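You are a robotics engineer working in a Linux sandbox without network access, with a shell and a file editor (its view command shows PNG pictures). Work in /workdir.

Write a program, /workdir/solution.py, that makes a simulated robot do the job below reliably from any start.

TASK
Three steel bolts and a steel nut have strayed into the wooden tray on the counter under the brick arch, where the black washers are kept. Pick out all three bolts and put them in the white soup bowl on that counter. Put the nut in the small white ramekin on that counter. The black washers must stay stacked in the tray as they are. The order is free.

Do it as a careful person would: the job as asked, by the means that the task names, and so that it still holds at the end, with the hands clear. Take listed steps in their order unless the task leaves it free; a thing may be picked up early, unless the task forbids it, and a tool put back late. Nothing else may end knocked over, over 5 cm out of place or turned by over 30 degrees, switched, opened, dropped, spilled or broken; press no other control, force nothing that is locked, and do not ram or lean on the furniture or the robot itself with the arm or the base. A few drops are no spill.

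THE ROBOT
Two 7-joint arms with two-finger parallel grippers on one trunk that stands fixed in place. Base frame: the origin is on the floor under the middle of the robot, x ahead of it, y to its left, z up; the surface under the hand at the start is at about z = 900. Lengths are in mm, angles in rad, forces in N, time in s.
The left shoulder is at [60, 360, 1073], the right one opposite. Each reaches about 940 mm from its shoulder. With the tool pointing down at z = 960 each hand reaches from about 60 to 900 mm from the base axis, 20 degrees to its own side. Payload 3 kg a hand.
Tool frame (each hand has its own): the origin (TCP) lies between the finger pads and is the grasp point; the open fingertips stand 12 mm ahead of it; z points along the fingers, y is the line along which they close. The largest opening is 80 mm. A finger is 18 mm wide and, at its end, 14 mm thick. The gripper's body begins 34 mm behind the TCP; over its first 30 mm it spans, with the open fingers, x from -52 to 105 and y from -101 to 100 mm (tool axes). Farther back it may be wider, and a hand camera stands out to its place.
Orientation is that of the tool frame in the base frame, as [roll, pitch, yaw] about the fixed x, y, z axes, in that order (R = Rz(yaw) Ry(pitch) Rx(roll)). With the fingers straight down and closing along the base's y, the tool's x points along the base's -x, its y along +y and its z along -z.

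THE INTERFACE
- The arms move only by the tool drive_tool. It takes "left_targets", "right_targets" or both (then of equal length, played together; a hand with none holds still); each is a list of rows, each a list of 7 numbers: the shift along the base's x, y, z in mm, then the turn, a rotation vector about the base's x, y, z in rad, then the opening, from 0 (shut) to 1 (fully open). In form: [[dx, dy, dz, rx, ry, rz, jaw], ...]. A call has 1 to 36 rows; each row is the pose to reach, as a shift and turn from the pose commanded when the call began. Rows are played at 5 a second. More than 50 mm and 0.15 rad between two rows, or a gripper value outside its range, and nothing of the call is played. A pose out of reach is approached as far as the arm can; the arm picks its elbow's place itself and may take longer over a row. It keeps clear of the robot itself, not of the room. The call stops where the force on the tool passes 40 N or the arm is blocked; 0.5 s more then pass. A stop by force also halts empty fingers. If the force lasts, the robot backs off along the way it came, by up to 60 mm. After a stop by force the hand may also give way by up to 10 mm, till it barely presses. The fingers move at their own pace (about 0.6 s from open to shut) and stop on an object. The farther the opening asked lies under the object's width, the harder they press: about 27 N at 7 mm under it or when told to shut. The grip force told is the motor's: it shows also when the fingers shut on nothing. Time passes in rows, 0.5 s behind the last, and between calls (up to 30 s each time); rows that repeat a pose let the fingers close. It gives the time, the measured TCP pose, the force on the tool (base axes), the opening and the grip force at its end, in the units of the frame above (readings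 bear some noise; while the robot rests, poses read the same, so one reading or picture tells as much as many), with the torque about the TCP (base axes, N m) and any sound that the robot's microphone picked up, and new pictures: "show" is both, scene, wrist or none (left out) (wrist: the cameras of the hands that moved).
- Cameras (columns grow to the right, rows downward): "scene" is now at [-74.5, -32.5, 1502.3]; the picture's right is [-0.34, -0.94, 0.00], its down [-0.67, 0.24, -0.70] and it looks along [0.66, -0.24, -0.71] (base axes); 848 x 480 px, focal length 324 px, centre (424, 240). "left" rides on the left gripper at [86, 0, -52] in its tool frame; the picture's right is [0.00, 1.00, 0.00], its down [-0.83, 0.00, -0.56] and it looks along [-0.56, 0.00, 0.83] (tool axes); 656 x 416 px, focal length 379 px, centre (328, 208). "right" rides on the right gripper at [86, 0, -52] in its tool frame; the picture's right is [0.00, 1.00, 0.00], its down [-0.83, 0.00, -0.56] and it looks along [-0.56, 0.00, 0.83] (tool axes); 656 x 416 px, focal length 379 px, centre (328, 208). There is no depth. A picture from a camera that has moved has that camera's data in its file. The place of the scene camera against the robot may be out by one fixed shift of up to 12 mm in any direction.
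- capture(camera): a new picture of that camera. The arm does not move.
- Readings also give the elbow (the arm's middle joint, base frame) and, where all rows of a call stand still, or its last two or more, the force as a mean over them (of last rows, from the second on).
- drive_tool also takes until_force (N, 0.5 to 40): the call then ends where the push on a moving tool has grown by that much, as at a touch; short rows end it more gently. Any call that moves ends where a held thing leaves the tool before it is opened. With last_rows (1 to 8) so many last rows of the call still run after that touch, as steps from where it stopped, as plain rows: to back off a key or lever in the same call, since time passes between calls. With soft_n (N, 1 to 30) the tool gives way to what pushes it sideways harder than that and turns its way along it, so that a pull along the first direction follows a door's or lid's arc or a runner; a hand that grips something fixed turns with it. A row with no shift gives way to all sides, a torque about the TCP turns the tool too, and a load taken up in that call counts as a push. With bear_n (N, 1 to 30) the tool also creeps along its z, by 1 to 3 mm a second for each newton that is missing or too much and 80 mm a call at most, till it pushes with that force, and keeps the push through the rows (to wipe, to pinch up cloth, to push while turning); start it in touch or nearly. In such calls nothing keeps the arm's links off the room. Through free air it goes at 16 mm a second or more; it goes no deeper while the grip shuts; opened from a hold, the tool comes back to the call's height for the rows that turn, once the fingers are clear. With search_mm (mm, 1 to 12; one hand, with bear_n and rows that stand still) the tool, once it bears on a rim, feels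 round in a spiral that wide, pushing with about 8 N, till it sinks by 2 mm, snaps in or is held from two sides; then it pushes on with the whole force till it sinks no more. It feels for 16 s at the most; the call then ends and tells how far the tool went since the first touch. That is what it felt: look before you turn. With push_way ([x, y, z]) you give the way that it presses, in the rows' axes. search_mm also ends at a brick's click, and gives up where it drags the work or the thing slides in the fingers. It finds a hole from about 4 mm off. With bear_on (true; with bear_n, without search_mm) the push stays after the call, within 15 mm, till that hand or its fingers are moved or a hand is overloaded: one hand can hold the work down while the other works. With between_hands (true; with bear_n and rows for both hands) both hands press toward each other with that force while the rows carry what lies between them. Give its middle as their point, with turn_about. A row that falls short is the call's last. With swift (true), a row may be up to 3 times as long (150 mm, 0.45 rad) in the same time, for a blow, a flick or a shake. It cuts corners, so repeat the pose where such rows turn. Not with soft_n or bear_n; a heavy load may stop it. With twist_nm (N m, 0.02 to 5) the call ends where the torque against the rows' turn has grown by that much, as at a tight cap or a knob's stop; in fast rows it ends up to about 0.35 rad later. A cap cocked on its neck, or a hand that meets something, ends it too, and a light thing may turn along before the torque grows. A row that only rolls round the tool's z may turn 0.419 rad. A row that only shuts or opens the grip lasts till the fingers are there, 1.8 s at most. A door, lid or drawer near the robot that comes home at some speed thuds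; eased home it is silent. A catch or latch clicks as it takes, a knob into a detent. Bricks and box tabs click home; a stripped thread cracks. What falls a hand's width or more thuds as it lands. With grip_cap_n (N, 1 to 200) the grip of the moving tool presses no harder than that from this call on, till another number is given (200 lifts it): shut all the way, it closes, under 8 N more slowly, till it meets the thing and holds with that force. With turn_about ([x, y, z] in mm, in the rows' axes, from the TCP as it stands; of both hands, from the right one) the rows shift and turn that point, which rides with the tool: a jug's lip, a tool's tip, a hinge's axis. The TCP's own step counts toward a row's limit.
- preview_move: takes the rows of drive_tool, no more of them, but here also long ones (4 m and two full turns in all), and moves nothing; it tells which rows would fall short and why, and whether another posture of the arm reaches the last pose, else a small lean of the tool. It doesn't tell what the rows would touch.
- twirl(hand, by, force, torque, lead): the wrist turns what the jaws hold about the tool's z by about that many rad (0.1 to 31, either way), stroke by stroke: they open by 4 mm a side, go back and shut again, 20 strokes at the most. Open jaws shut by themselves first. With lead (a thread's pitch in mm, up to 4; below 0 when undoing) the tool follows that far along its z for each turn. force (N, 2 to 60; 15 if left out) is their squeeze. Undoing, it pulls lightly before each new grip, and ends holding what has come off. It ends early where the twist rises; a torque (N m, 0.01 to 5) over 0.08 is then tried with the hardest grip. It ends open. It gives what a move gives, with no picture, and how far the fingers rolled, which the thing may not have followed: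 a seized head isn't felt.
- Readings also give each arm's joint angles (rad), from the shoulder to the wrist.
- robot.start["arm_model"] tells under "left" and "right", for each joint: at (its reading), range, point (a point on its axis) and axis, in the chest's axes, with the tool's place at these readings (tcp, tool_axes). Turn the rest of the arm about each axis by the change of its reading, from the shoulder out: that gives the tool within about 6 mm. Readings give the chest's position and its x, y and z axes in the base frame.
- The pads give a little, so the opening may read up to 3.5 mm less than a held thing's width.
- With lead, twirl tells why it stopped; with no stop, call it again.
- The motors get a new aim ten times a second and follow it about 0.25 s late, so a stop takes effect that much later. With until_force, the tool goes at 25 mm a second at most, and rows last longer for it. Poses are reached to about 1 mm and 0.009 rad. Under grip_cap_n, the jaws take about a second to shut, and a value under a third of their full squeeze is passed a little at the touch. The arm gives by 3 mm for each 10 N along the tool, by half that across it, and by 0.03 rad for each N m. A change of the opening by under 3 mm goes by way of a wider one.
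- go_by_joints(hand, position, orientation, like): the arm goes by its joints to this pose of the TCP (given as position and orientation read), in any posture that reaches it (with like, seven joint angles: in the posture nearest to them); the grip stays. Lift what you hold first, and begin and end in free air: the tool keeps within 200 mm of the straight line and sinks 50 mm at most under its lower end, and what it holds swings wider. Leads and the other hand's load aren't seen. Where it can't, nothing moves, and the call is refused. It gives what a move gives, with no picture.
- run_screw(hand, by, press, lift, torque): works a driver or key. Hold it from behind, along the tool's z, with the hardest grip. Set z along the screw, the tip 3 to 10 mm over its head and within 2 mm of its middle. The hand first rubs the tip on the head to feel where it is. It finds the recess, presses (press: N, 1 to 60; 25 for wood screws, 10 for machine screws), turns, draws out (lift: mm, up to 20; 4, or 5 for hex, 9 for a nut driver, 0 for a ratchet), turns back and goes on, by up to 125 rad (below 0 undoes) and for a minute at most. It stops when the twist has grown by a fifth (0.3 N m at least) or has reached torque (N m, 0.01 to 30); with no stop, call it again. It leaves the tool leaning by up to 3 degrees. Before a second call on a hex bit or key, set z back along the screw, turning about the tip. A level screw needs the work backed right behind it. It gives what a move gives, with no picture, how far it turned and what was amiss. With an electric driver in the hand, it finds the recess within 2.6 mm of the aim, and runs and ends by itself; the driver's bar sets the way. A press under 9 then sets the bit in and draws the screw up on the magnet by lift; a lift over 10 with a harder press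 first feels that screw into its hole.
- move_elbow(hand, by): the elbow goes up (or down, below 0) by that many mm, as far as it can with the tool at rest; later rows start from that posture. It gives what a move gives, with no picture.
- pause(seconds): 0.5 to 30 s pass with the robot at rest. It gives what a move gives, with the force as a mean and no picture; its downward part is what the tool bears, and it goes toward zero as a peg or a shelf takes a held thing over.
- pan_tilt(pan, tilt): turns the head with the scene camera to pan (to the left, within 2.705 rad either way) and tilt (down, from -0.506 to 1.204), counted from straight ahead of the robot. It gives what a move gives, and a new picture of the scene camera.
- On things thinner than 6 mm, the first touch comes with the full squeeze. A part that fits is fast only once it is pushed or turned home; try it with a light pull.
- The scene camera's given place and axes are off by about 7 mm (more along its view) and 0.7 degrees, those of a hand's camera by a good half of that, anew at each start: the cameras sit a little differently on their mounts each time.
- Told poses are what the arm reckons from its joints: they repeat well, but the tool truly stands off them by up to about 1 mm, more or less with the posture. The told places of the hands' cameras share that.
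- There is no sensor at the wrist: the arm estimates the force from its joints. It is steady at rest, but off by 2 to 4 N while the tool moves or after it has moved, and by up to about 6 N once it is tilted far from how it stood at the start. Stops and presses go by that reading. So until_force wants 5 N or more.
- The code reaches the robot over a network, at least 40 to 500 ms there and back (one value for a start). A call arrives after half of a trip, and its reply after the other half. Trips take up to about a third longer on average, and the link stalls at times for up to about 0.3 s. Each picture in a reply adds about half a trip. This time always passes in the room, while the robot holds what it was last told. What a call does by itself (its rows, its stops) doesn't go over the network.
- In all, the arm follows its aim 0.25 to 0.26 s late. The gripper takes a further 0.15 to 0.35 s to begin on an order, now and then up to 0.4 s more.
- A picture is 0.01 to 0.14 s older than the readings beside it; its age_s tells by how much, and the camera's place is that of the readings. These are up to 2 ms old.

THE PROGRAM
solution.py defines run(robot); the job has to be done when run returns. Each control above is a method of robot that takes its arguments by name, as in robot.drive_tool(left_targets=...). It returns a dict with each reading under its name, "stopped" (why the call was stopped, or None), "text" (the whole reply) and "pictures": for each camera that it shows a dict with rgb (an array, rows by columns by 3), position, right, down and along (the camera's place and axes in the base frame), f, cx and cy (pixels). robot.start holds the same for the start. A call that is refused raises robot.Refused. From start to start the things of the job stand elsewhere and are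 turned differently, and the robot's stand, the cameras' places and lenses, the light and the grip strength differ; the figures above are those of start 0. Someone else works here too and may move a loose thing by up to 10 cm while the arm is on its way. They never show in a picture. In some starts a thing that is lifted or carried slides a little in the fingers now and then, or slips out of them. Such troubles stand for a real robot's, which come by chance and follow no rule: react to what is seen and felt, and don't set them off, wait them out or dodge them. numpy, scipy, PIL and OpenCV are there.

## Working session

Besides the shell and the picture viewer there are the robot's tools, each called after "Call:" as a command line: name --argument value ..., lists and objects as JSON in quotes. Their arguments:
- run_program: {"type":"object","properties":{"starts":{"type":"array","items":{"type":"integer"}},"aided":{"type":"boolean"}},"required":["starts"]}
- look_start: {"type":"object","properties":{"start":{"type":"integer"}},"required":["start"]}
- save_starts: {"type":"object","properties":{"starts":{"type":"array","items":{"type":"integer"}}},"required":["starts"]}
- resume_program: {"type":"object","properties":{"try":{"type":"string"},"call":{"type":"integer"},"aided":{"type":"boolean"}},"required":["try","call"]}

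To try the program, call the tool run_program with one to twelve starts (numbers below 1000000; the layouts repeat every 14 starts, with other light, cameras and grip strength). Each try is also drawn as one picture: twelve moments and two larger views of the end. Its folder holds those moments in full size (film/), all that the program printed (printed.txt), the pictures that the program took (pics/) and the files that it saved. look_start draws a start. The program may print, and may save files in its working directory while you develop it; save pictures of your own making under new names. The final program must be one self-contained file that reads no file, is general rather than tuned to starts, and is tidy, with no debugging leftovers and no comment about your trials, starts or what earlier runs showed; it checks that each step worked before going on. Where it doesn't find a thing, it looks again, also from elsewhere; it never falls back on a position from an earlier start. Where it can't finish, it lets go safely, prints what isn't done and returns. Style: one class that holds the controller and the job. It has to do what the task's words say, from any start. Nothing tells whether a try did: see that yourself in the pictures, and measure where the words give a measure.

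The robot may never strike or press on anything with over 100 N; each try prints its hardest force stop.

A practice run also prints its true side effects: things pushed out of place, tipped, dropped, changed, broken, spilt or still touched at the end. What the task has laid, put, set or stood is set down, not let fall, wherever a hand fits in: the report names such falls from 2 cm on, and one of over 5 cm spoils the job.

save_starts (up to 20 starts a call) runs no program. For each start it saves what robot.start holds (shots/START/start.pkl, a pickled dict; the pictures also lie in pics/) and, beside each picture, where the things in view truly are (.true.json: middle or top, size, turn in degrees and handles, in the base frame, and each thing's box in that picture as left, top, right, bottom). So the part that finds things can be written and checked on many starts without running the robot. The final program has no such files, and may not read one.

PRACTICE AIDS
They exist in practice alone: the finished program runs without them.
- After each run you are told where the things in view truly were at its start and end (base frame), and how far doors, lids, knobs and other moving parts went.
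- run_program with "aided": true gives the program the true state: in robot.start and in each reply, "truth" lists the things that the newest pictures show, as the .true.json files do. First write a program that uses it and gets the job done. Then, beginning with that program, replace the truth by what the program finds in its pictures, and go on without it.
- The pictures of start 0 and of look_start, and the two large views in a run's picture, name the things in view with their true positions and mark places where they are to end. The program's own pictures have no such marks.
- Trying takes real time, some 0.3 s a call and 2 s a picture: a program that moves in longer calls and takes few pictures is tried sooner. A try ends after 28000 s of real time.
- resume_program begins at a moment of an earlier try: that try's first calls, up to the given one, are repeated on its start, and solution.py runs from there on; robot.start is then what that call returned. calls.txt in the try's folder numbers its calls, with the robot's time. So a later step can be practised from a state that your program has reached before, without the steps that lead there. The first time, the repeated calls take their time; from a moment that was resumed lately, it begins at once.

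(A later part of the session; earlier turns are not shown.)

Call:
run_program --starts '[31,38,39,40,41]' --aided true

```text
start 31: the program ran to its end; ended at 401 s after 137 calls; force stops 0; side effects: tap washer was pushed out of place; tap washer was pushed out of place; tap washer was pushed out of place; fruit tray was pushed out of place; picture: runs/010_start31/film.png
truly, at the start (base frame, mm): bolt middle [782.0, 205.0, 912.0], turned 180.0 degrees; soup bowl middle [645.0, -167.0, 924.0], turned -129.0 degrees; bolt middle [702.0, 85.0, 912.0], turned 180.0 degrees; bolt middle [782.0, 85.0, 912.0], turned 180.0 degrees; nut middle [702.0, 205.0, 911.0], turned 180.0 degrees; ramekin middle [641.0, -364.0, 925.0], turned 74.0 degrees; tap washer middle [742.0, 145.0, 909.0], turned 180.0 degrees; tap washer middle [742.0, 145.0, 915.0], turned 180.0 degrees; tap washer middle [742.0, 145.0, 921.0], turned 180.0 degrees; batter jug middle [659.0, 452.0, 955.0], turned 150.0 degrees; fruit tray middle [742.0, 145.0, 917.0], turned 180.0 degrees; wafer iron switch middle [860.0, 382.0, 927.0], turned to -11.0 degrees (shut -11.0, open 11.0); wafer iron lid middle [986.0, 370.0, 977.0], turned to -0.0 degrees (shut 0.0, open 92.0); blender dial middle [920.0, -493.0, 987.0], turned to 0.0 degrees (shut 0.0, open 100.0)
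truly, at the end (base frame, mm): bolt middle [703.0, 56.0, 919.0], turned 175.0 degrees; soup bowl middle [637.0, -175.0, 932.0], turned -145.0 degrees; bolt middle [641.0, -119.0, 957.0], turned 160.0 degrees; bolt middle [691.0, 23.0, 926.0], turned 127.0 degrees; nut middle [719.0, 70.0, 914.0], turned -156.0 degrees; ramekin middle [641.0, -364.0, 925.0], turned 74.0 degrees; batter jug middle [659.0, 452.0, 955.0], turned 150.0 degrees; air fryer heat knob middle [880.0, -763.0, 1135.0], turned to 0.0 degrees (shut 0.0, open 150.0)
truly, parts that move: wafer iron switch turns from -11 (shut) to 11 (open) degrees: -11 at the start, -11 to -11 on the way, -11 at the end; wafer iron lid turns from 0 (shut) to 92 (open) degrees: -0 at the start, -0 to -0 on the way, -0 at the end; blender dial turns from 0 (shut) to 100 (open) degrees: 0 at the start, 0 to 0 on the way, 0 at the end; air fryer heat knob turns from 0 (shut) to 150 (open) degrees: 0 at the start, 0 to 0 on the way, 0 at the end; air fryer timer turns from 0 (shut) to 240 (open) degrees: 0 at the start, 0 to 0 on the way, 0 at the end
Not done: a bolt is not in the bowl; a bolt was not seen in the bowl; a bolt is not in the bowl; a nut was not seen in the ramekin; the washers were not seen to stand as they did.

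start 38: the program ran to its end; ended at 555 s after 250 calls; force stops 0; side effects: fruit tray was pushed out of place; tap washer was pushed out of place; tap washer was pushed out of place; bolt was let fall 5 cm into its place; picture: runs/010_start38/film.png
truly, at the start (base frame, mm): bolt middle [832.0, 155.0, 912.0], turned 180.0 degrees; soup bowl middle [853.0, -208.0, 924.0], turned 98.0 degrees; bolt middle [752.0, 35.0, 912.0], turned 180.0 degrees; bolt middle [832.0, 35.0, 912.0], turned 180.0 degrees; nut middle [752.0, 155.0, 911.0], turned -180.0 degrees; ramekin middle [829.0, -484.0, 925.0], turned -138.0 degrees; tap washer middle [792.0, 95.0, 909.0], turned -180.0 degrees; tap washer middle [792.0, 95.0, 915.0], turned 180.0 degrees; tap washer middle [792.0, 95.0, 921.0], turned 180.0 degrees
truly, at the end (base frame, mm): soup bowl middle [835.0, -189.0, 924.0], turned 93.0 degrees; nut middle [648.0, -81.0, 916.0], turned 175.0 degrees; ramekin middle [829.0, -484.0, 925.0], turned -138.0 degrees; tap washer middle [680.0, 25.0, 922.0], turned 120.0 degrees; tap washer middle [659.0, 27.0, 914.0], turned 128.0 degrees; tap washer middle [700.0, 21.0, 929.0], turned 176.0 degrees; batter jug middle [709.0, 402.0, 955.0], turned 150.0 degrees
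truly, parts that move: wafer iron switch turns from -11 (shut) to 11 (open) degrees: -11 at the start, -11 to -11 on the way, -11 at the end; wafer iron lid turns from 0 (shut) to 92 (open) degrees: -0 at the start, -0 to -0 on the way, -0 at the end; air fryer heat knob turns from 0 (shut) to 150 (open) degrees: 0 at the start, 0 to 0 on the way, 0 at the end; air fryer basket slides from 0 (shut) to 160 (open) mm: 0 at the start, 0 to 0 on the way, 0 at the end; blender dial turns from 0 (shut) to 100 (open) degrees: 0.2 at the start, 0.2 to 0.2 on the way, 0.2 at the end
Not done: a nut was not seen in the ramekin.

start 39: the program ran to its end; ended at 346 s after 136 calls; force stops 0; side effects: bolt was dropped, not set down; bolt was let fall 5 cm into its place; picture: runs/010_start39/film.png
truly, at the start (base frame, mm): bolt middle [782.0, 205.0, 912.0], turned 180.0 degrees; soup bowl middle [669.0, -116.0, 924.0], turned 70.0 degrees; bolt middle [702.0, 85.0, 912.0], turned 180.0 degrees; bolt middle [782.0, 85.0, 912.0], turned 180.0 degrees; nut middle [702.0, 205.0, 911.0], turned -180.0 degrees; ramekin middle [660.0, -542.0, 925.0], turned -94.0 degrees; tap washer middle [742.0, 145.0, 909.0], turned -180.0 degrees; tap washer middle [742.0, 145.0, 915.0], turned 180.0 degrees; tap washer middle [742.0, 145.0, 921.0], turned 180.0 degrees; batter jug middle [659.0, 452.0, 955.0], turned 150.0 degrees; fruit tray middle [742.0, 145.0, 917.0], turned -180.0 degrees; wafer iron switch middle [860.0, 382.0, 927.0], turned to -11.0 degrees (shut -11.0, open 11.0); wafer iron lid middle [986.0, 370.0, 977.0], turned to -0.0 degrees (shut 0.0, open 92.0)
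truly, at the end (base frame, mm): bolt middle [657.0, -133.0, 911.0], turned 145.0 degrees; soup bowl middle [669.0, -116.0, 924.0], turned 70.0 degrees; bolt middle [661.0, -119.0, 911.0], turned 154.0 degrees; bolt middle [675.0, -103.0, 911.0], turned 156.0 degrees; nut middle [650.0, -537.0, 909.0], turned 103.0 degrees; ramekin middle [660.0, -542.0, 925.0], turned -94.0 degrees; tap washer middle [742.0, 145.0, 921.0], turned -180.0 degrees; batter jug middle [659.0, 452.0, 955.0], turned 150.0 degrees; air fryer heat knob middle [880.0, -762.0, 1135.0], turned to 0.0 degrees (shut 0.0, open 150.0)
truly, parts that move: wafer iron switch turns from -11 (shut) to 11 (open) degrees: -11 at the start, -11 to -11 on the way, -11 at the end; wafer iron lid turns from 0 (shut) to 92 (open) degrees: -0 at the start, -0 to -0 on the way, -0 at the end; blender dial turns from 0 (shut) to 100 (open) degrees: 0 at the start, 0 to 0 on the way, 0 at the end; air fryer heat knob turns from 0 (shut) to 150 (open) degrees: 0 at the start, 0 to 0 on the way, 0 at the end; air fryer timer turns from 0 (shut) to 240 (open) degrees: 0 at the start, 0 to 0 on the way, 0 at the end; air fryer basket slides from 0 (shut) to 160 (open) mm: 0 at the start, 0 to 0 on the way, 0 at the end
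Done: the bolts and the nut are in their vessels.

start 40: the program ran to its end; ended at 336 s after 136 calls; force stops 0; side effects: bolt was dropped, not set down; bolt was let fall 6 cm into its place; picture: runs/010_start40/film.png
truly, at the start (base frame, mm): bolt middle [782.0, 155.0, 912.0], turned 180.0 degrees; soup bowl middle [757.0, -188.0, 924.0], turned -87.0 degrees; bolt middle [702.0, 35.0, 912.0], turned 180.0 degrees; bolt middle [782.0, 35.0, 912.0], turned 180.0 degrees; nut middle [702.0, 155.0, 911.0], turned 180.0 degrees; ramekin middle [572.0, -224.0, 925.0], turned -172.0 degrees; tap washer middle [742.0, 95.0, 909.0], turned 180.0 degrees; tap washer middle [742.0, 95.0, 915.0], turned 180.0 degrees; tap washer middle [742.0, 95.0, 921.0], turned 180.0 degrees; batter jug middle [659.0, 402.0, 955.0], turned 150.0 degrees; fruit tray middle [742.0, 95.0, 917.0], turned 180.0 degrees
truly, at the end (base frame, mm): bolt middle [750.0, -174.0, 913.0], turned -178.0 degrees; soup bowl middle [757.0, -188.0, 924.0], turned -87.0 degrees; bolt middle [757.0, -186.0, 911.0], turned 175.0 degrees; bolt middle [754.0, -205.0, 911.0], turned 165.0 degrees; nut middle [572.0, -224.0, 909.0], turned -21.0 degrees; ramekin middle [572.0, -224.0, 925.0], turned -172.0 degrees; tap washer middle [742.0, 95.0, 921.0], turned -180.0 degrees; batter jug middle [659.0, 402.0, 955.0], turned 150.0 degrees
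truly, parts that move: wafer iron switch turns from -11 (shut) to 11 (open) degrees: -11 at the start, -11 to -11 on the way, -11 at the end; wafer iron lid turns from 0 (shut) to 92 (open) degrees: -0 at the start, -0 to -0 on the way, -0 at the end; blender dial turns from 0 (shut) to 100 (open) degrees: 0 at the start, 0 to 0 on the way, 0 at the end; air fryer heat knob turns from 0 (shut) to 150 (open) degrees: 0 at the start, 0 to 0 on the way, 0 at the end
Done: the bolts and the nut are in their vessels.

start 41: the program ran to its end; ended at 849 s after 300 calls; force stops 0; side effects: tap washer was pushed out of place; ramekin was pushed out of place; tap washer was pushed out of place; fruit tray was pushed out of place; tap washer was pushed out of place; bolt was dropped, not set down; picture: runs/010_start41/film.png
truly, at the start (base frame, mm): bolt middle [782.0, 155.0, 912.0], turned 180.0 degrees; soup bowl middle [612.0, -156.0, 924.0], turned -12.0 degrees; bolt middle [702.0, 35.0, 912.0], turned 180.0 degrees; bolt middle [782.0, 35.0, 912.0], turned 180.0 degrees; nut middle [702.0, 155.0, 911.0], turned 180.0 degrees; ramekin middle [623.0, -404.0, 925.0], turned 130.0 degrees; tap washer middle [742.0, 95.0, 909.0], turned 180.0 degrees; tap washer middle [742.0, 95.0, 915.0], turned 180.0 degrees; tap washer middle [742.0, 95.0, 921.0], turned 180.0 degrees; fruit tray middle [742.0, 95.0, 917.0], turned 180.0 degrees; batter jug middle [659.0, 402.0, 955.0], turned 150.0 degrees; wafer iron switch middle [860.0, 332.0, 927.0], turned to -11.0 degrees (shut -11.0, open 11.0)
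truly, at the end (base frame, mm): bolt middle [718.0, 140.0, 915.0], turned 172.0 degrees; soup bowl middle [610.0, -157.0, 924.0], turned -10.0 degrees; bolt middle [609.0, -163.0, 911.0], turned -143.0 degrees; bolt middle [603.0, -149.0, 911.0], turned -135.0 degrees; ramekin middle [569.0, -418.0, 925.0], turned 73.0 degrees; tap washer middle [692.0, 128.0, 914.0], turned 115.0 degrees; tap washer middle [714.0, 125.0, 914.0], turned 153.0 degrees; tap washer middle [735.0, 118.0, 915.0], turned -144.0 degrees; batter jug middle [659.0, 402.0, 955.0], turned 150.0 degrees
truly, parts that move: wafer iron switch turns from -11 (shut) to 11 (open) degrees: -11 at the start, -11 to -11 on the way, -11 at the end; wafer iron lid turns from 0 (shut) to 92 (open) degrees: -0 at the start, -0 to -0 on the way, -0 at the end; blender dial turns from 0 (shut) to 100 (open) degrees: 0 at the start, 0 to 0 on the way, 0 at the end; air fryer heat knob turns from 0 (shut) to 150 (open) degrees: 0 at the start, 0 to 0 on the way, 0 at the end
Not done: a bolt was not seen in the bowl; a nut is not in the ramekin; the washers were not seen to stand as they did.
```

```bash
cd /workdir && wc -l sol.py && cat sol.py
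```

```text
933 sol.py
"""Sorts stray steel parts out of a tray: the bolts into the soup bowl, the nut into the ramekin.

The hand cameras are first calibrated on the counter's pattern and map the counter. Tray, vessels and parts are found
by fitting their outlines to the pictures. Grips and releases are planned against a height map of these things. A
part that no single arm can take all the way is set down on free counter, where the other hand takes it over.

Lengths are in mm, in the base frame. A hand's pose is (x, y, z, yaw, pitch, roll): yaw is the way to the camera's
side of the hand, and pitch leans the fingers that way. A part's pose is (x, y, z, yaw, slope, spin) of its axis.
"""
from itertools import combinations, product
from types import SimpleNamespace

import cv2
import numpy as np
from scipy import ndimage
from scipy.optimize import least_squares
from scipy.spatial.transform import Rotation

HANDS = ("left", "right")
SIDE = {"left": 1, "right": -1}
OTHER = {"left": "right", "right": "left"}
SHOULDERS = {hand: np.array([60.0, 360.0 * SIDE[hand], 1073.0]) for hand in HANDS}
UPPER_ARM, FOREARM, FULL_STRETCH = 326.6, 392.8, 711.0
WRIST_BEHIND, WRIST_ASIDE = 207.0, 88.0
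CAMERA, SIGHT = np.array([86.0, 0.0, -52.0]), np.array([-0.5, 0.0, 0.866])
FINGERTIP = 12.0
FULL_OPENING = 80.0
UP = np.array([0, 0, 1.0, 0, 0, 0])

COUNTER = 900.0
CARRY_LEVEL = COUNTER + 76
TRAVEL_LEVEL = COUNTER + 105
AREA = np.array([[380.0, -800.0], [1100.0, 620.0]])

# half: half of the outer size; round: the corners' radius; lip: the rim's width; edge: the height at which its outline
# shows; the inside falls from the rim's height to the floor's between the two distances "wall" from the outline.
HOLDERS = {
    "tray": SimpleNamespace(half=(95, 130), round=10, lip=5.5, edge=34, rim=35, floor=6, wall=(7, 8)),
    "bowl": SimpleNamespace(half=(80, 80), round=80, lip=0.5, edge=45, rim=48, floor=5, wall=(5, 43)),
    "ramekin": SimpleNamespace(half=(50, 50), round=50, lip=7.5, edge=47, rim=50, floor=4, wall=(7, 18)),
}
# prisms: (sides, corner radius, from, to, weights of the edges at "from", at "to" and lengthwise) along the axis;
# face: points on the face that is up; rest: the middle's height and the axis's slope when the part lies flat.
PARTS = {
    "bolt": SimpleNamespace(
        count=3, goal="bowl", rest=(6.3, 0.07),
        prisms=((6, 5.0, -30, 23, (3, 0, 1)), (6, 9.2, 23, 30, (3, 3, 1))),
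        face=np.array([(x, 0, 3) for x in np.linspace(-27, 27, 10)])),
    "nut": SimpleNamespace(
        count=1, goal="ramekin", rest=(5.0, np.pi / 2),
        prisms=((6, 12.1, -5, 5, (1, 1, 1)), (12, 5.6, -5, 5, (0, 0.4, 0))),
        face=np.array([(5, 8.3 * np.cos(a), 8.3 * np.sin(a)) for a in np.arange(8) * np.pi / 4])),
}
WASHERS = SimpleNamespace(radius=11.0, middle=COUNTER + 15, top=COUNTER + 24)

# The hand and its pose for each overview, with z above the counter; the second round is for what the first misses.
SURVEYS = (
    (("left", 600, 250, 170, 2.9, 0.15), ("left", 680, 330, 300, 1.57, 0.15), ("left", 600, 250, 170, 0, 0.3),
     ("right", 620, -300, 170, -2.9, 0.15), ("right", 680, -470, 300, -1.57, 0.15), ("right", 620, -300, 170, 0, 0.3),
     ("right", 650, -80, 360, 0, 0.6), ("right", 650, -450, 360, -0.15, 0.6),
     ("left", 620, -20, 330, -0.3, 0.55), ("left", 650, 200, 360, 0, 0.6)),
    (("left", 700, 400, 330, 0.2, 0.7), ("right", 730, -100, 330, 0.1, 0.75), ("right", 730, -300, 330, 0, 0.75),
     ("right", 600, -520, 330, -0.4, 0.6), ("left", 730, 100, 330, -0.1, 0.75)),
)
MAX_ATTEMPTS = 12
SLIP_FELT_AFTER_ROWS = 3


class Sorter:
    """The controller and the job."""

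    def __init__(self, robot):
        self.robot = robot
        self.reading = robot.start
        self.hand = HANDS[0]
        self.yaw = {hand: SIDE[hand] * np.pi for hand in HANDS}
        self.opening = {hand: FULL_OPENING for hand in HANDS}
        self.mounts = {hand: np.zeros(6) for hand in HANDS}
        self.casts = {hand: 0.0 for hand in HANDS}
        self.wires = {kind: self.wireframe(kind) for kind in PARTS}
        self.random = np.random.default_rng(0)
        self.cells = self.grid(*AREA, 1.0)
        self.bare = self.room = self.inland = self.skyline = self.washers = self.held = None
        self.places = {}
        self.shifted = set()
        self.trail = []
        self.parts = []

    # -------------------------------------------------------------- geometry

    @staticmethod
    def frame(poses):
        return Rotation.from_euler("ZYX", np.asarray(poses, float)[..., 3:] * [1, -1, 1]).as_matrix()

    def tool_axes(self, poses):
        return self.frame(poses) * [1, -1, -1]

    @staticmethod
    def heading(angle):
        return np.stack([np.cos(angle), np.sin(angle)], -1)

    @staticmethod
    def distance(a, b):
        """The level distance between points."""
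        return np.hypot(a[..., 0] - b[..., 0], a[..., 1] - b[..., 1])

    @staticmethod
    def at_height(pose, z):
        return np.array([*pose[:2], z, *pose[3:]])

    @staticmethod
    def grid(low, high, step):
        axes = [np.arange(a, b, step, dtype=np.float32) for a, b in zip(low, high)]
        return np.stack(np.meshgrid(*axes, indexing="ij"), -1)

    @staticmethod
    def cell(xy):
        """The index of points into the maps of the counter."""
        index = np.clip(xy[..., :2] - AREA[0] + 0.5, 0, AREA[1] - AREA[0] - 1).astype(int)
        return index[..., 0], index[..., 1]

    def local(self, xy, centre, angle):
        return (xy[..., :2] - centre[:2]) @ self.heading(angle + np.array([0, np.pi / 2])).T

    def placed(self, points, poses):
        return poses[..., None, :3] + points @ self.frame(poses).swapaxes(-1, -2)

    def depth_in(self, name, xy, place=None):
        """How far points lie inside a holder's outline; a place is (x, y, angle)."""
        holder, place = HOLDERS[name], self.places[name] if place is None else place
        beyond = np.abs(self.local(xy, place, place[2])) - holder.half + holder.round
        x, y = beyond[..., 0], beyond[..., 1]
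        return holder.round - np.hypot(np.maximum(x, 0), np.maximum(y, 0)) - np.minimum(np.maximum(x, y), 0)

    def support(self, xy):
        """The height of counter, tray and vessels."""
        height = 0
        for name, holder in HOLDERS.items():
            depth = self.depth_in(name, xy)
            height = np.maximum(height, np.interp(depth, holder.wall, [holder.rim, holder.floor]) * (depth > 0))
        return COUNTER + height

    def floor(self, xy):
        return np.minimum(self.support(xy), COUNTER + HOLDERS["tray"].floor)

    # --------------------------------------------------------------- cameras

    def capture(self, hand):
        return self.make_view(hand, self.robot.capture(camera=hand)["pictures"][hand])

    def make_view(self, hand, picture):
        """A hand camera's picture with its geometry, its edges, its greys and a mask of what the fingers leave clear."""
        view = SimpleNamespace(hand=hand, picture=picture, log=np.log(picture["rgb"].astype(np.float32) + 8))
        self.mount(view, self.mounts[hand])
        view.clear = np.ones(view.log.shape[:2], np.float32)
        pose, gap = self.pose(hand), self.reading[hand + "_width"] / 2
        profile = ((-1, 13), (15, 13), (15, -5), (28, -22), (28, -34), (-1, -34))
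        blocks = [[(x, side * (gap + y), z) for x in (-10, 10) for y, z in profile] for side in (-1, 1)]
        if self.holding(hand):
            blocks.append(list(product((-40, 40 if gap < 9 else 16), (-gap - 6, gap + 6), (-4, 20))))
        for block in blocks:
            corners = self.project(view, pose[:3] + np.array(block) @ self.tool_axes(pose).T)
            cv2.fillConvexPoly(view.clear, cv2.convexHull(corners.astype(np.int32)), 0)
        view.edges = self.edges(view.log - self.blur(view.log, 3), 1.0, 0.008)
        view.tone = self.blur(view.log.mean(-1), 0.8)
        view.grey = np.clip((0.6 - self.warmth(view, view.log)) / 0.3, 0, 1) * view.clear
        return view

    @staticmethod
    def mount(view, error):
        """Corrects the camera's told place by a shift (mm) and a turn (1/500 rad) in its own axes."""
        axes = np.column_stack([view.picture[name] for name in ("right", "down", "along")])
        view.origin = view.picture["position"] + axes @ error[:3]
        view.axes = axes @ Rotation.from_rotvec(error[3:] / 500).as_matrix()
        view.middle = np.array([view.picture["cx"], view.picture["cy"]]) - 0.5

    @staticmethod
    def project(view, points):
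        ahead = (points - view.origin) @ view.axes
        return (view.middle + view.picture["f"] * ahead[..., :2] / np.maximum(ahead[..., 2:], 1)).astype(np.float32)

    @staticmethod
    def unproject(view, pixels, z):
        rays = (pixels - view.middle) / view.picture["f"] @ view.axes[:, :2].T + view.axes[:, 2]
        return view.origin[:2] + rays[..., :2] * (z - view.origin[2]) / np.minimum(rays[..., 2:], -0.05)

    def sample(self, view, image, points):
        return cv2.remap(image, self.project(view, points), None, cv2.INTER_LINEAR)

    def from_above(self, view, xy, z):
        """The picture as it falls on the level plane at z, and where that is seen."""
        points = np.dstack([xy, np.full(xy.shape[:2], z)])
        seen = ndimage.minimum_filter(self.sample(view, view.clear, points) > 0.99, 7)
        return self.sample(view, view.log, points), seen

    @staticmethod
    def blur(image, sigma):
        return cv2.GaussianBlur(image.astype(np.float32), (0, 0), sigma)

    def edges(self, log, sigma, faint):
        """Cosine and sine of twice the gradient's direction; they fade where the gradient is faint."""
        smooth = self.blur(log, sigma)
        u, v = cv2.Sobel(smooth, -1, 0, 1, scale=1 / 8), cv2.Sobel(smooth, -1, 1, 0, scale=1 / 8)
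        uu, uv, vv = (cv2.transform(square, np.full((1, 3), 1 / 3)) for square in (u * u, u * v, v * v))
        return np.dstack([uu - vv, 2 * uv]) / (uu + vv + faint ** 2)[..., None]

    def warmth(self, view, log):
        """Red against blue: near 0 on porcelain and steel, near 1 on wood."""
        return self.blur(log[..., 0] - log[..., 2], 1) - self.casts[view.hand]

    @staticmethod
    def correlate(image, kernel):
        return cv2.filter2D(image.astype(np.float32), -1, kernel.astype(np.float32), borderType=cv2.BORDER_CONSTANT)

    def edge_match(self, edges, weights, normal):
        """At each place, how well edges agree with a template of weighted normal directions."""
        weights = weights / weights.sum()
        return (self.correlate(edges[..., 0], weights * np.cos(2 * normal))
                + self.correlate(edges[..., 1], weights * np.sin(2 * normal)))

    def calibrate(self, views):
        """Finds how the cameras sit on their mounts: all views must put a mark of the counter at one place."""
        finder = cv2.SIFT_create(1500, contrastThreshold=0.02)
        marks = [finder.detectAndCompute(cv2.cvtColor(view.picture["rgb"], cv2.COLOR_RGB2GRAY), None) for view in views]
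        pixels = [cv2.KeyPoint_convert(points) for points, _ in marks]
        first = np.cumsum([0] + [len(points) for points in pixels])
        pairs = np.array([(first[i] + match.queryIdx, first[j] + match.trainIdx)
                          for i, j in combinations(range(len(views)), 2)
                          for match in cv2.BFMatcher(crossCheck=True).match(marks[i][1], marks[j][1])])

        def gaps(errors):
            self.mounts = dict(zip(HANDS, errors.reshape(2, 6)))
            for view in views:
                self.mount(view, self.mounts[view.hand])
            spots = np.vstack([self.unproject(view, points, COUNTER) for view, points in zip(views, pixels)])
            return spots[pairs[:, 0]] - spots[pairs[:, 1]]

        errors = np.zeros(12)
        for limit in (30, 5, 2.5):
            near = np.linalg.norm(gaps(errors), axis=1) < limit
            errors = least_squares(lambda e: np.append(gaps(e)[near], 0.3 * e), errors, loss="soft_l1", f_scale=0.5).x
        gaps(errors)

    def map_counter(self, views):
        """The counter is bare where views from different places show the same pattern on it."""
        logs, seens = zip(*(self.from_above(view, self.cells, COUNTER) for view in views))
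        patterns = [(self.blur(log[..., 1], 1.2) - self.blur(log[..., 1], 3)) * seen for log, seen in zip(logs, seens)]
        strengths = [np.sqrt(self.blur(pattern ** 2, 4) + 1e-4) for pattern in patterns]
        agreed = np.zeros((len(views), *self.cells.shape[:2]), bool)
        for i, j in combinations(range(len(views)), 2):
            if self.distance(views[i].origin, views[j].origin) > 120:
                alike = self.blur(patterns[i] * patterns[j], 4) > 0.6 * strengths[i] * strengths[j]
                agreed[[i, j]] |= ndimage.grey_opening(alike, 17)
        self.bare = agreed.any(0)
        for hand in HANDS:
            warmths = [self.warmth(view, log)[mask] for view, log, mask in zip(views, logs, agreed) if view.hand == hand]
            self.casts[hand] += np.percentile(np.concatenate(warmths), 20)

    def map_room(self):
        """Maps how far each spot is from anything on the counter (room), and from the counter's border (inland)."""
        covered = self.support(self.cells) > COUNTER
        self.room = ndimage.distance_transform_edt(self.bare & ~covered)
        worktop = self.bare | ndimage.maximum_filter(covered, 61)
        self.inland = ndimage.distance_transform_edt(ndimage.grey_closing(worktop, 101))

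    # ------------------------------------------------------ tray and vessels

    def best_place(self, views, name, low, high, step, angles):
        """The place between two corners where a holder's rim and colour fit best, how well, and how much is seen."""
        holder = HOLDERS[name]
        border = step * (np.hypot(*holder.half) // step + 4)
        xy, patch = self.grid(low - border, high + border, step), self.grid([-border] * 2, [border + step / 2] * 2, step)
        edges = colour = seen = 0
        for view in views:
            log, mask = self.from_above(view, xy, COUNTER + holder.edge)
            warmth = self.warmth(view, log)
            edges += mask[..., None] * self.edges(log, 0.7, 0.02)
            colour += 1.0 * mask * (warmth > 0.45 if name == "tray" else np.abs(warmth) < 0.22)
            seen += 1.0 * mask
        allowed, results = ((xy >= low) & (xy <= high)).all(-1), []
        for angle in angles:
            depth = self.depth_in(name, patch, np.array([0, 0, angle]))
            rim = np.exp(-(depth / step) ** 2) + np.exp(-((depth - holder.lip) / step) ** 2)
            share = self.correlate(seen, rim / rim.sum())
            filled = self.correlate(colour, depth > 3) / (self.correlate(seen, depth > 3) + 1)
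            fit = self.edge_match(edges, rim, np.arctan2(*np.gradient(depth)[::-1])) * filled
            merit = np.where(allowed, fit / (share + 0.25 * len(views)), -1)
            best = np.unravel_index(np.argmax(merit), merit.shape)
< truncated lines 291-663 >
...very(self, hand, load):
        """A release in the part's vessel; while more are to come, it keeps off the middle."""
        goal = PARTS[load.part.kind].goal
        offsets = np.array(list(product(np.linspace(-1, 1, 7), repeat=2))) * (18 if goal == "bowl" else 9)
        more = sum(part.kind == load.part.kind and not self.is_home(part) for part in self.parts) > 1
        costs = 0.3 * np.abs(np.linalg.norm(offsets, axis=1) - 18 * more)
        plan = self.plan_release(hand, load, self.places[goal][:2] + offsets, costs)
        return plan if plan and plan.fall < 42 else None

    def plan_relay(self, hand, load):
        """A release on bare counter, where both hands reach."""
        spots = self.grid((450, -210), (760, 211), 15.0).reshape(-1, 2)
        room = np.min([self.room[self.cell(spots)]] + [self.distance(spots, part.pose) - 30 for part in self.lying()], 0)
        cost = (0.5 * np.maximum(70 - room, 0) + 10 * np.maximum(42 - room, 0) + 0.02 * self.distance(spots, self.pose(hand))
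                + 0.3 * np.maximum(self.shared_reach(spots) - 740, 0)
                + sum(0.3 * np.maximum(115 + self.depth_in(shape.goal, spots), 0) for shape in PARTS.values()))
        best = np.argsort(cost)[:20]
        return self.plan_release(hand, load, spots[best], cost[best])

    def shared_reach(self, xy):
        return np.max([self.distance(xy, shoulder) for shoulder in SHOULDERS.values()], 0)

    def plan_route(self, hand, load, end):
        """A pose to pass so that the load keeps off the washers, the wrong vessel, the tray's rim and the counter's border."""
        start, shifts = self.pose(hand), self.grid((-150, -150), (151, 151), 15.0).reshape(-1, 2)
        vias = (start + end) / 2 + np.pad(shifts, ((0, 0), (0, 4)))
        paths = np.concatenate([np.linspace(start, vias, 25), np.linspace(vias, end, 25)]).swapaxes(0, 1)
        poses = paths.reshape(-1, 6)
        points = poses[:, None, :3] + load.points[::5] @ self.tool_axes(poses).swapaxes(1, 2)
        depth = self.depth_in("tray", points)
        risk = (1 + 0.5 * np.maximum(60 - self.distance(points, self.washers.place).min(1), 0)
                + 0.2 * np.maximum(60 - self.inland[self.cell(poses)], 0) + 2 * ((depth.min(1) < 10) & (depth.max(1) > 0))
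                + sum(2 * (self.depth_in(PARTS[kind].goal, poses) > -40) for kind in PARTS if kind != load.part.kind)
                + 100 * ~self.reaches(hand, poses))
        cost = (self.distance(paths[:, 1:], paths[:, :-1]) * risk.reshape(len(vias), -1)[:, 1:]).sum(1)
        return vias[np.argmin(cost + 0.01 * np.linalg.norm(shifts, axis=1))]

    def plan_transfer(self, part):
        """The best grip on a part, and whether the part must go by way of the counter."""
        self.map_heights(part)
        options = []
        for hand in HANDS:
            grips = self.plan_grips(hand, part)
            by_pitch = {round(grip.pose[4], 1): grip for grip in reversed(grips)}
            for grip in sorted(by_pitch.values(), key=lambda grip: grip.cost)[:4]:
                delivery = self.plan_delivery(hand, self.in_hand(part, grip.pose, 21 if part.kind == "nut" else 10))
                if delivery:
                    options.append((grip.cost + delivery.cost + 5 * (hand != self.hand), grip, False))
            if grips:
                options.append((grips[0].cost + (150 if self.shared_reach(part.pose) < 770 else 60), grips[0], True))
        return min(options, key=lambda option: option[0])[1:] if options else (None, False)

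    def plan_view(self, hand, point, height, yaw, pitch):
        """The pose in reach, near this yaw and pitch, from which the hand's camera looks at a point; or None."""
        yaws, pitches = np.array(list(product(yaw + np.arange(-3.2, 3.3, 0.1), np.arange(0, 1.25, 0.05)))).T
        poses = np.column_stack([np.zeros((len(yaws), 3)), yaws, pitches, np.zeros_like(yaws)])
        camera, sight = self.tool_axes(poses) @ CAMERA, self.tool_axes(poses) @ SIGHT
        poses[:, :3] = [*point[:2], COUNTER] - camera + sight * (height + camera[:, 2:]) / sight[:, 2:]
        cost = np.where(self.reaches(hand, poses), np.abs(yaws - yaw) + 8 * (pitches - pitch) ** 2, np.inf)
        return poses[np.argmin(cost)] if np.isfinite(cost.min()) else None

    # --------------------------------------------------------------- looking

    def look(self, hand):
        view = self.capture(hand)
        self.follow_holders(view)
        if not self.shifted:
            self.follow_parts(view)
        return view

    def look_at(self, point, height, turn=0.0, pitch=0.45):
        """Looks at a point from a height, with the hand in use if that is handy; gives the view, or None."""
        handy = self.held or self.distance(point, SHOULDERS[self.hand]) < 860
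        hand = self.hand if handy else min(HANDS, key=lambda hand: self.distance(point, SHOULDERS[hand]))
        x, y = point[:2] - SHOULDERS[hand][:2]
        pose = self.plan_view(hand, point, height, np.arctan2(y, x) + SIDE[hand] * turn, pitch)
        if pose is None:
            return None
        self.use(hand)
        self.travel(hand, pose, None if self.held else FULL_OPENING)
        return self.look(hand)

    def survey(self):
        """Calibrates the cameras, maps the counter and finds tray, vessels and washers."""
        views = [self.make_view(hand, self.robot.start["pictures"][hand]) for hand in HANDS]
        for stations in SURVEYS:
            for hand, *pose in stations:
                self.move(hand, np.array([*pose, 0]) + COUNTER * UP)
                views.append(self.capture(hand))
            self.calibrate(views)
            self.map_counter(views)
            self.places = {name: self.locate(views, name, AREA) for name in HOLDERS}
            if all(place is not None for place in self.places.values()):
                self.map_room()
                self.washers = self.inspect_tray()
                return self.washers is not None
        return False

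    def inspect_tray(self):
        view = self.look_at(self.places["tray"], 200)
        return view and self.find_washers(view)

    def find_holder(self, name):
        """Finds a holder again that has been moved; what lay in it has gone along."""
        print(f"The {name} is not where it was; looking for it.")
        old, views = self.places[name], []
        for height, turn, pitch in ((200, 0, 0.5), (260, 0.6, 0.3), (330, 0, 0.6), (330, 1.2, 0.3)):
            views += filter(None, [self.look_at(old, height, turn, pitch)])
            new = self.locate(views, name, old[:2] + [[-height], [height]]) if len(views) > 1 else None
            if new is not None:
                for part in self.parts:
                    part.pose[:2] += (new - old)[:2] * (self.depth_in(name, part.pose, old) > 0)
                self.places[name] = new
                self.shifted.discard(name)
                self.map_room()
                if name == "tray":
                    self.washers = self.find_washers(views[-1])
                return True
        return False

    def search(self, part):
        """Looks for a lost part from several sides, first where it was last and then further around."""
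        print(f"Looking for a {part.kind}.")
        spots = part.pose[:2] + np.vstack([[0, 0], 160 * self.heading(part.attempts + np.arange(6) * np.pi / 3)])
        for spot in spots[(self.inland[self.cell(spots)] > 0) | (np.arange(7) == 0)]:
            views = []
            for height, turn, pitch in ((170, 0, 0.5), (130, 0, 0.85), (130, 1.5, 0.2)):
                views += filter(None, [self.look_at(spot, height, turn, pitch)])
                if self.shifted or not (part.lost or part.attempts > 3):
                    return
            for sighting in self.fit_askew(views, part.kind, spot) if len(views) > 1 else ():
                if sighting.fit > 0.5 and self.credible(views, sighting, part):
                    part.pose, part.lost = sighting.pose, False
                    break
            if not part.lost:
                return
        part.attempts += MAX_ATTEMPTS // 2

    # ------------------------------------------------------------------- job

    def pick(self, part, grip):
        """Looks once more from just above the part and grips it; gives the load, or None."""
        hand, planned = grip.hand, part.pose.copy()
        self.use(hand)
        if not self.travel(hand, grip.pose + 45 * UP, grip.opening):
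            part.failed_grips.append(grip.pose)
            return None
        self.look(hand)
        face = PARTS[part.kind].face
        if part.lost or self.shifted or self.distance(self.placed(face, part.pose), self.placed(face, planned)).max() > 6:
            print(f"The {part.kind} does not lie as planned for; starting over.")
            return None
        target = grip.pose + np.pad((part.pose - planned)[:2], (0, 4))
        self.move(hand, target + 35 * UP)
        self.descend(hand, target, 12 if grip.grounded else 1.6)
        if self.pose(hand)[2] < target[2] + 3:
            self.move(hand, self.at_height(target, self.pose(hand)[2] + 1.6))
            self.set_fingers(hand, 0)
            if self.holding(hand):
                self.held = part
                return self.in_hand(part, self.pose(hand), self.reading[hand + "_width"])
            self.set_fingers(hand, 15)
        print(f"The fingers did not get the {part.kind}; looking again.")
        part.failed_grips.append(target)
        part.lost = True
        return None

    def set_down(self, hand, load, relay):
        """Carries the load to its vessel or to the counter, checks the place from above and lets go down there."""
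        goal = PARTS[load.part.kind].goal
        for _ in range(6):
            self.rise(hand)
            if not self.holding(hand) or not all(self.find_holder(name) for name in list(self.shifted)):
                return False
            self.map_heights(load.part)
            plan = (None if relay else self.plan_delivery(hand, load)) or self.plan_relay(hand, load)
            if plan is None:
                return False
            above, planned = self.at_height(plan.pose, CARRY_LEVEL), self.places[goal]
            if not self.move(hand, self.plan_route(hand, load, above), above, step=25):
                continue
            self.follow_holders(self.capture(hand))
            shift = np.pad((self.places[goal] - planned)[:2], (0, 4))
            if self.shifted or not self.move(hand, above + shift - 5 * UP) or not self.holding(hand):
                continue
            self.descend(hand, plan.pose + shift, 0)
            if self.holding(hand) and self.pose(hand)[2] - plan.pose[2] < max(35 - plan.fall, 4):
                self.set_fingers(hand, self.reading[hand + "_width"] + 7)
                self.note_landing(load, self.pose(hand), plan.pile - 2)
                return True
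        return False

    def note_landing(self, load, pose, pile=0.0):
        """Notes where to expect a part that left the hand at this pose; it counts as lost till it is seen there."""
        part = load.part
        middle, frame = pose[:3] + self.tool_axes(pose) @ load.middle, self.tool_axes(pose) @ load.frame
        height, slope = PARTS[part.kind].rest
        part.pose = np.array([*middle[:2], self.floor(middle) + height + pile, np.arctan2(-frame[0, 1], frame[1, 1]), slope, 0])
        part.lost, self.held = True, None

    def let_go(self, hand, load):
        """Sets the load down on bare counter, or failing that where the hand is."""
        self.map_heights(load.part)
        plan = self.plan_relay(hand, load)
        if plan:
            self.travel(hand, self.at_height(plan.pose, CARRY_LEVEL))
        self.descend(hand, self.at_height(self.pose(hand), COUNTER + FINGERTIP + 3), 0)
        self.set_fingers(hand, self.reading[hand + "_width"] + 7)
        self.note_landing(load, self.pose(hand))

    def transfer(self, part):
        grip, relay = self.plan_transfer(part)
        if grip is None:
            print(f"No safe grip on the {part.kind} was found; looking at it again.")
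            part.lost = True
            return
        hand, load = grip.hand, self.pick(part, grip)
        if load is None:
            return
        if not self.set_down(hand, load, relay):
            if self.holding(hand):
                self.let_go(hand, load)
            else:
                print(f"The {part.kind} slipped out of the fingers.")
                row = np.argmin(np.linalg.norm(self.trail - self.pose(hand), axis=1))
                self.note_landing(load, self.trail[max(row - SLIP_FELT_AFTER_ROWS, 0)])
        pose = self.plan_view(hand, part.pose, 110, self.pose(hand)[3], 0.4)
        if pose is not None and self.travel(hand, pose, FULL_OPENING):
            self.look(hand)

    def unfinished(self):
        return [part for part in self.parts if part.lost or not self.is_home(part)]

    def sort_parts(self):
        """Takes the parts from the bowl's side on; one that gives trouble waits till the others are out of the way."""
        while all(self.find_holder(name) for name in list(self.shifted)):
            todo = [part for part in self.unfinished() if part.attempts < MAX_ATTEMPTS]
            if not todo:
                return
            part = min(todo, key=lambda part: (part.attempts // 4, not part.attempts, self.distance(part.pose, self.places["bowl"])))
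            if part.lost:
                self.search(part)
            if not part.lost and not self.shifted and not self.is_home(part):
                self.transfer(part)
            part.attempts += 1

    def work(self):
        if not self.survey():
            print("Not done: the tray, the bowl and the ramekin could not all be found; nothing was moved.")
        else:
            for kind, shape in PARTS.items():
                guess = [*self.places["tray"][:2], self.floor(self.places["tray"]) + shape.rest[0], 0, shape.rest[1], 0]
                self.parts += [SimpleNamespace(kind=kind, pose=np.array(guess), lost=True, attempts=0, failed_grips=[])
                               for _ in range(shape.count)]
            self.look(self.hand)
            self.sort_parts()
            for shape in PARTS.values():
                self.look_at(self.places[shape.goal], 130)
            self.sort_parts()
            self.report(self.inspect_tray())
        for hand in HANDS:
            self.park(hand)

    def report(self, washers):
        faults = [f"a {part.kind} {'was not seen' if part.lost else 'is not'} in the {PARTS[part.kind].goal}"
                  for part in self.unfinished()]
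        if not washers or washers.area > 1.5 * self.washers.area or self.distance(washers.place, self.washers.place) > 15:
            faults.append("the washers were not seen to stand as they did")
        print("Not done: " + "; ".join(faults) + "." if faults else "Done: the bolts and the nut are in their vessels.")


def run(robot):
    Sorter(robot).work()
```

```bash
cd /workdir && cat summ.sh dev_base.py dev_u.py dev_s.py ed.py u.py show.py; ls runs
```

```text
for d in "$@"; do echo "== $d"; grep -h "^choose\|^release\|PRINT\|out of reach\|stopped in\|^washers\|^DROP" $d/debug.txt | grep -v TOUCH | sed 's/np.True_/G/; s/np.False_/F/; s/  */ /g; s/[(),]//g' | cut -c1-190; done


import pickle, time, traceback, builtins
DBG=[]
def dbg(*a):
    DBG.append(' '.join(str(x) for x in a).replace('np.float64','').replace('array',''))
def print(*a):
    dbg('PRINT',*a); str(a[0]).startswith(("Done","Not done")) and builtins.print(*a)
class Proxy:
    def __init__(s, robot):
        s.r=robot; s.start=robot.start; s.Refused=robot.Refused; s.log=[]; s.last=robot.start; s.n=0
        s.rec(robot.start)
    def rec(s,rep):
        if 'left_position' in rep: s.last=rep
        s.truth=rep.get('truth') or s.__dict__.get('truth')
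        for c,p in rep.get('pictures',{}).items():
            s.log.append(dict(n=s.n,cam=c,pic={k:v for k,v in p.items() if k!='rgb'},truth=rep.get('truth'),reading={k:v for k,v in s.last.items() if k not in('pictures','text','truth','arm_model')}))
    def __getattr__(s,name):
        def f(**kw):
            rep=getattr(s.r,name)(**kw); s.n+=1; s.rec(rep)
            if name=='drive_tool':
                h='left' if 'left_targets' in kw else 'right'
                extra=[l.replace('the force on the tool changed by as much as was asked','TOUCH').split('; the commanded')[0] for l in rep['text'].split('\n') if not l.startswith(('left_','right_','chest','head','time','taken')) and 'joints allow' not in l]
                dbg('   [%d t=%s]'%(s.n,rep['time_s']),h[0],len(kw[h+'_targets']),rep[h+'_position'],rep[h+'_orientation'],rep[h+'_ft_force'],rep[h+'_width'],rep[h+'_finger_force'],' | '.join(extra)[:260])
            return rep
        return f
def dev_run(robot,cls):
    np.set_printoptions(suppress=True,linewidth=200)
    p=Proxy(robot)
    try: cls(p).work()
    finally:
        pickle.dump(p.log,open('log.pkl','wb')); open('debug.txt','w').write('\n'.join(DBG)+'\n')
class Logged(Sorter):
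    def truth(s,name):
        return [np.array(t['centre']) for t in (s.robot.truth or []) if t['name']==name and 'centre' in t]
    def err(s,name,p):
        T=s.truth(name)
        return min((p[:2]-t[:2] for t in T),key=np.linalg.norm).round(1) if T else None
    def follow_parts(s,view):
        t=time.process_time(); super().follow_parts(view)
        dbg('parts [%d]'%s.robot.n,'%.1fs'%(time.process_time()-t),*[(p.kind[0],'LOST' if p.lost else '',p.pose[:3].round().astype(int),round(p.pose[3],2),s.err(p.kind,p.pose)) for p in s.parts if p.lost or s.shown(view,p)>.6])
    def credible(s,view,si,part):
        r=super().credible(view,si,part)
        if r or si.fit>.42 or not part.lost: dbg('     sight',si.kind,si.pose[:3].round(),si.pose[3:].round(2) if len(view)>1 else '','%.2f'%si.fit,bool(r))
        return r
    def refine_place(s,views,name,place):
        r=super().refine_place(views,name,place)
        if r[2]>.15: dbg('     holder',name,r[0].round(2),'fit %.2f seen %.2f'%r[1:],s.err({'tray':'fruit tray','bowl':'soup bowl'}.get(name,name),r[0]))
        return r
    def plan_transfer(s,part):
        t=time.process_time(); p,r=super().plan_transfer(part)
        dbg('choose',part.kind,part.pose.round(2),p and (p.hand,p.pose.round(2),p.opening,round(p.cost,1),p.grounded),'RELAY' if r else '',round(time.process_time()-t,1)); return p,r
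    def plan_release(s,*a):
        r=super().plan_release(*a)
        if s.held and r: dbg('release',r.pose.round(2),'fall %.1f pile %.1f'%(r.fall,r.pile))
        return r
    def find_washers(s,v):
        r=super().find_washers(v); dbg('washers',r.place.round(),r.area,s.err('tap washer',r.place)); return r
def run(robot): dev_run(robot,Logged)
class Stress(Logged):
    rng=None
    def plan_route(s,hand,load,end):
        via=super().plan_route(hand,load,end)
        if s.rng is None: s.rng=np.random.default_rng(int(s.robot.start['left_position'][0]*10))
        p=load.part
        s.drop=getattr(p,'drops',0)<1 and s.rng.random()<.8
        if s.drop: p.drops=1
        return via
    drop=False
    def move(s,hand,*targets,**kw):
        if not s.drop: return super().move(hand,*targets,**kw)
        s.drop=False; real=s.robot.drive_tool
        def fake(**k):
            rows=np.array(k[hand+'_targets']); xy=s.pose(hand)[:2]+rows[:,:2]
            d=np.min([np.abs(s.depth_in(n,xy)+(0 if n=='tray' else 8)) for n in HOLDERS],0)
            w=np.where(d<20,4.,1.); i=s.rng.choice(len(rows),p=w/w.sum())
            dbg('DROP',s.held.kind,xy[i].round(),[round(float(s.depth_in(n,xy[i]))) for n in HOLDERS])
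            rows=rows[:i+4]; rows[max(i-1,0):,6]=.45
            rep=real(**{hand+'_targets':rows.tolist()}); rep['stopped']='drop'; s.opening[hand]=36.
            return rep
        s.robot.drive_tool=fake
        try: return super().move(hand,*targets,**kw)
        finally: del s.robot.drive_tool
def run(robot): dev_run(robot,Stress)
def edit(f,*pairs):
    s=open(f).read()
    for a,b in pairs:
        assert s.count(a)==1,(s.count(a),a)
        s=s.replace(a,b)
    open(f,'w').write(s)
def method(f,name,new):
    import re
    s=open(f).read()
    m=re.search(r'(    @staticmethod\n)?    def %s\(.*?\n(?=\n(    def |    @|    # --|\ndef ))'%name,s,re.S)
    assert m,name
    new=new.strip('\n')
    open(f,'w').write(s[:m.start()]+(new+'\n' if new else '')+s[m.end()+(0 if new else 1):])
import sys,time
from data import *
exec(open('sol.py').read())
class Off(Sorter):
    def holding(self,hand): return 4<self.reading[hand+'_width']<70 and self.reading[hand+'_finger_force']>10
TN={'tray':'fruit tray','bowl':'soup bowl','ramekin':'ramekin'}
def setup(run):
    L=load(run); S=Off(SimpleNamespace(start={}))
    def mk(e):
        S.reading=e['reading']; v=S.make_view(e['cam'],e['pic']); v.e=e; return v
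    n=10 if run<'runs/007' else 8 if run<'runs/008' else 12
    f=run.replace('runs/','dbg/')+'.s2'
    if os.path.exists(f):
        S.mounts,S.casts,b,S.places=pickle.load(open(f,'rb')); S.bare=np.unpackbits(b).reshape(720,1420)>0
    else:
        V=[mk(e) for e in L[:n]]; S.calibrate(V); S.map_counter(V); S.places={name:S.locate(V,name,AREA) for name in HOLDERS}
        pickle.dump((S.mounts,S.casts,np.packbits(S.bare),S.places),open(f,'wb'))
    S.map_room(); S.washers=SimpleNamespace(place=S.places['tray'][:2],area=400)
    return S,L,mk,n
def save(f,im): cv2.imwrite('dbg/'+f,np.clip(im,0,255).astype('u1')[...,::-1] if im.ndim==3 else np.clip(im,0,255).astype('u1'))
def byfile(L,s): return next(e for e in L if s in e['file'].split('/')[-1])
import sys,subprocess
from data import *
fs=[]
for a in sys.argv[3:]:
    r,k=a.split(':'); fs.append(load('runs/'+r)[int(k)]['file'])
subprocess.run(['python3','mont.py','dbg/m.png',sys.argv[1],sys.argv[2],*fs])
002_start9
003_start0
004_start1
004_start3
004_start9
005_start0
006_start2
006_start4
006_start5
006_start6
006_start7
006_start8
007_start10
007_start11
007_start12
007_start13
007_start14
007_start15
007_start18
007_start22
008_start0
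008_start5
009_start29
009_start30
009_start31
009_start32
009_start34
009_start35
009_start36
009_start37
010_start31
010_start38
010_start39
010_start40
010_start41
```

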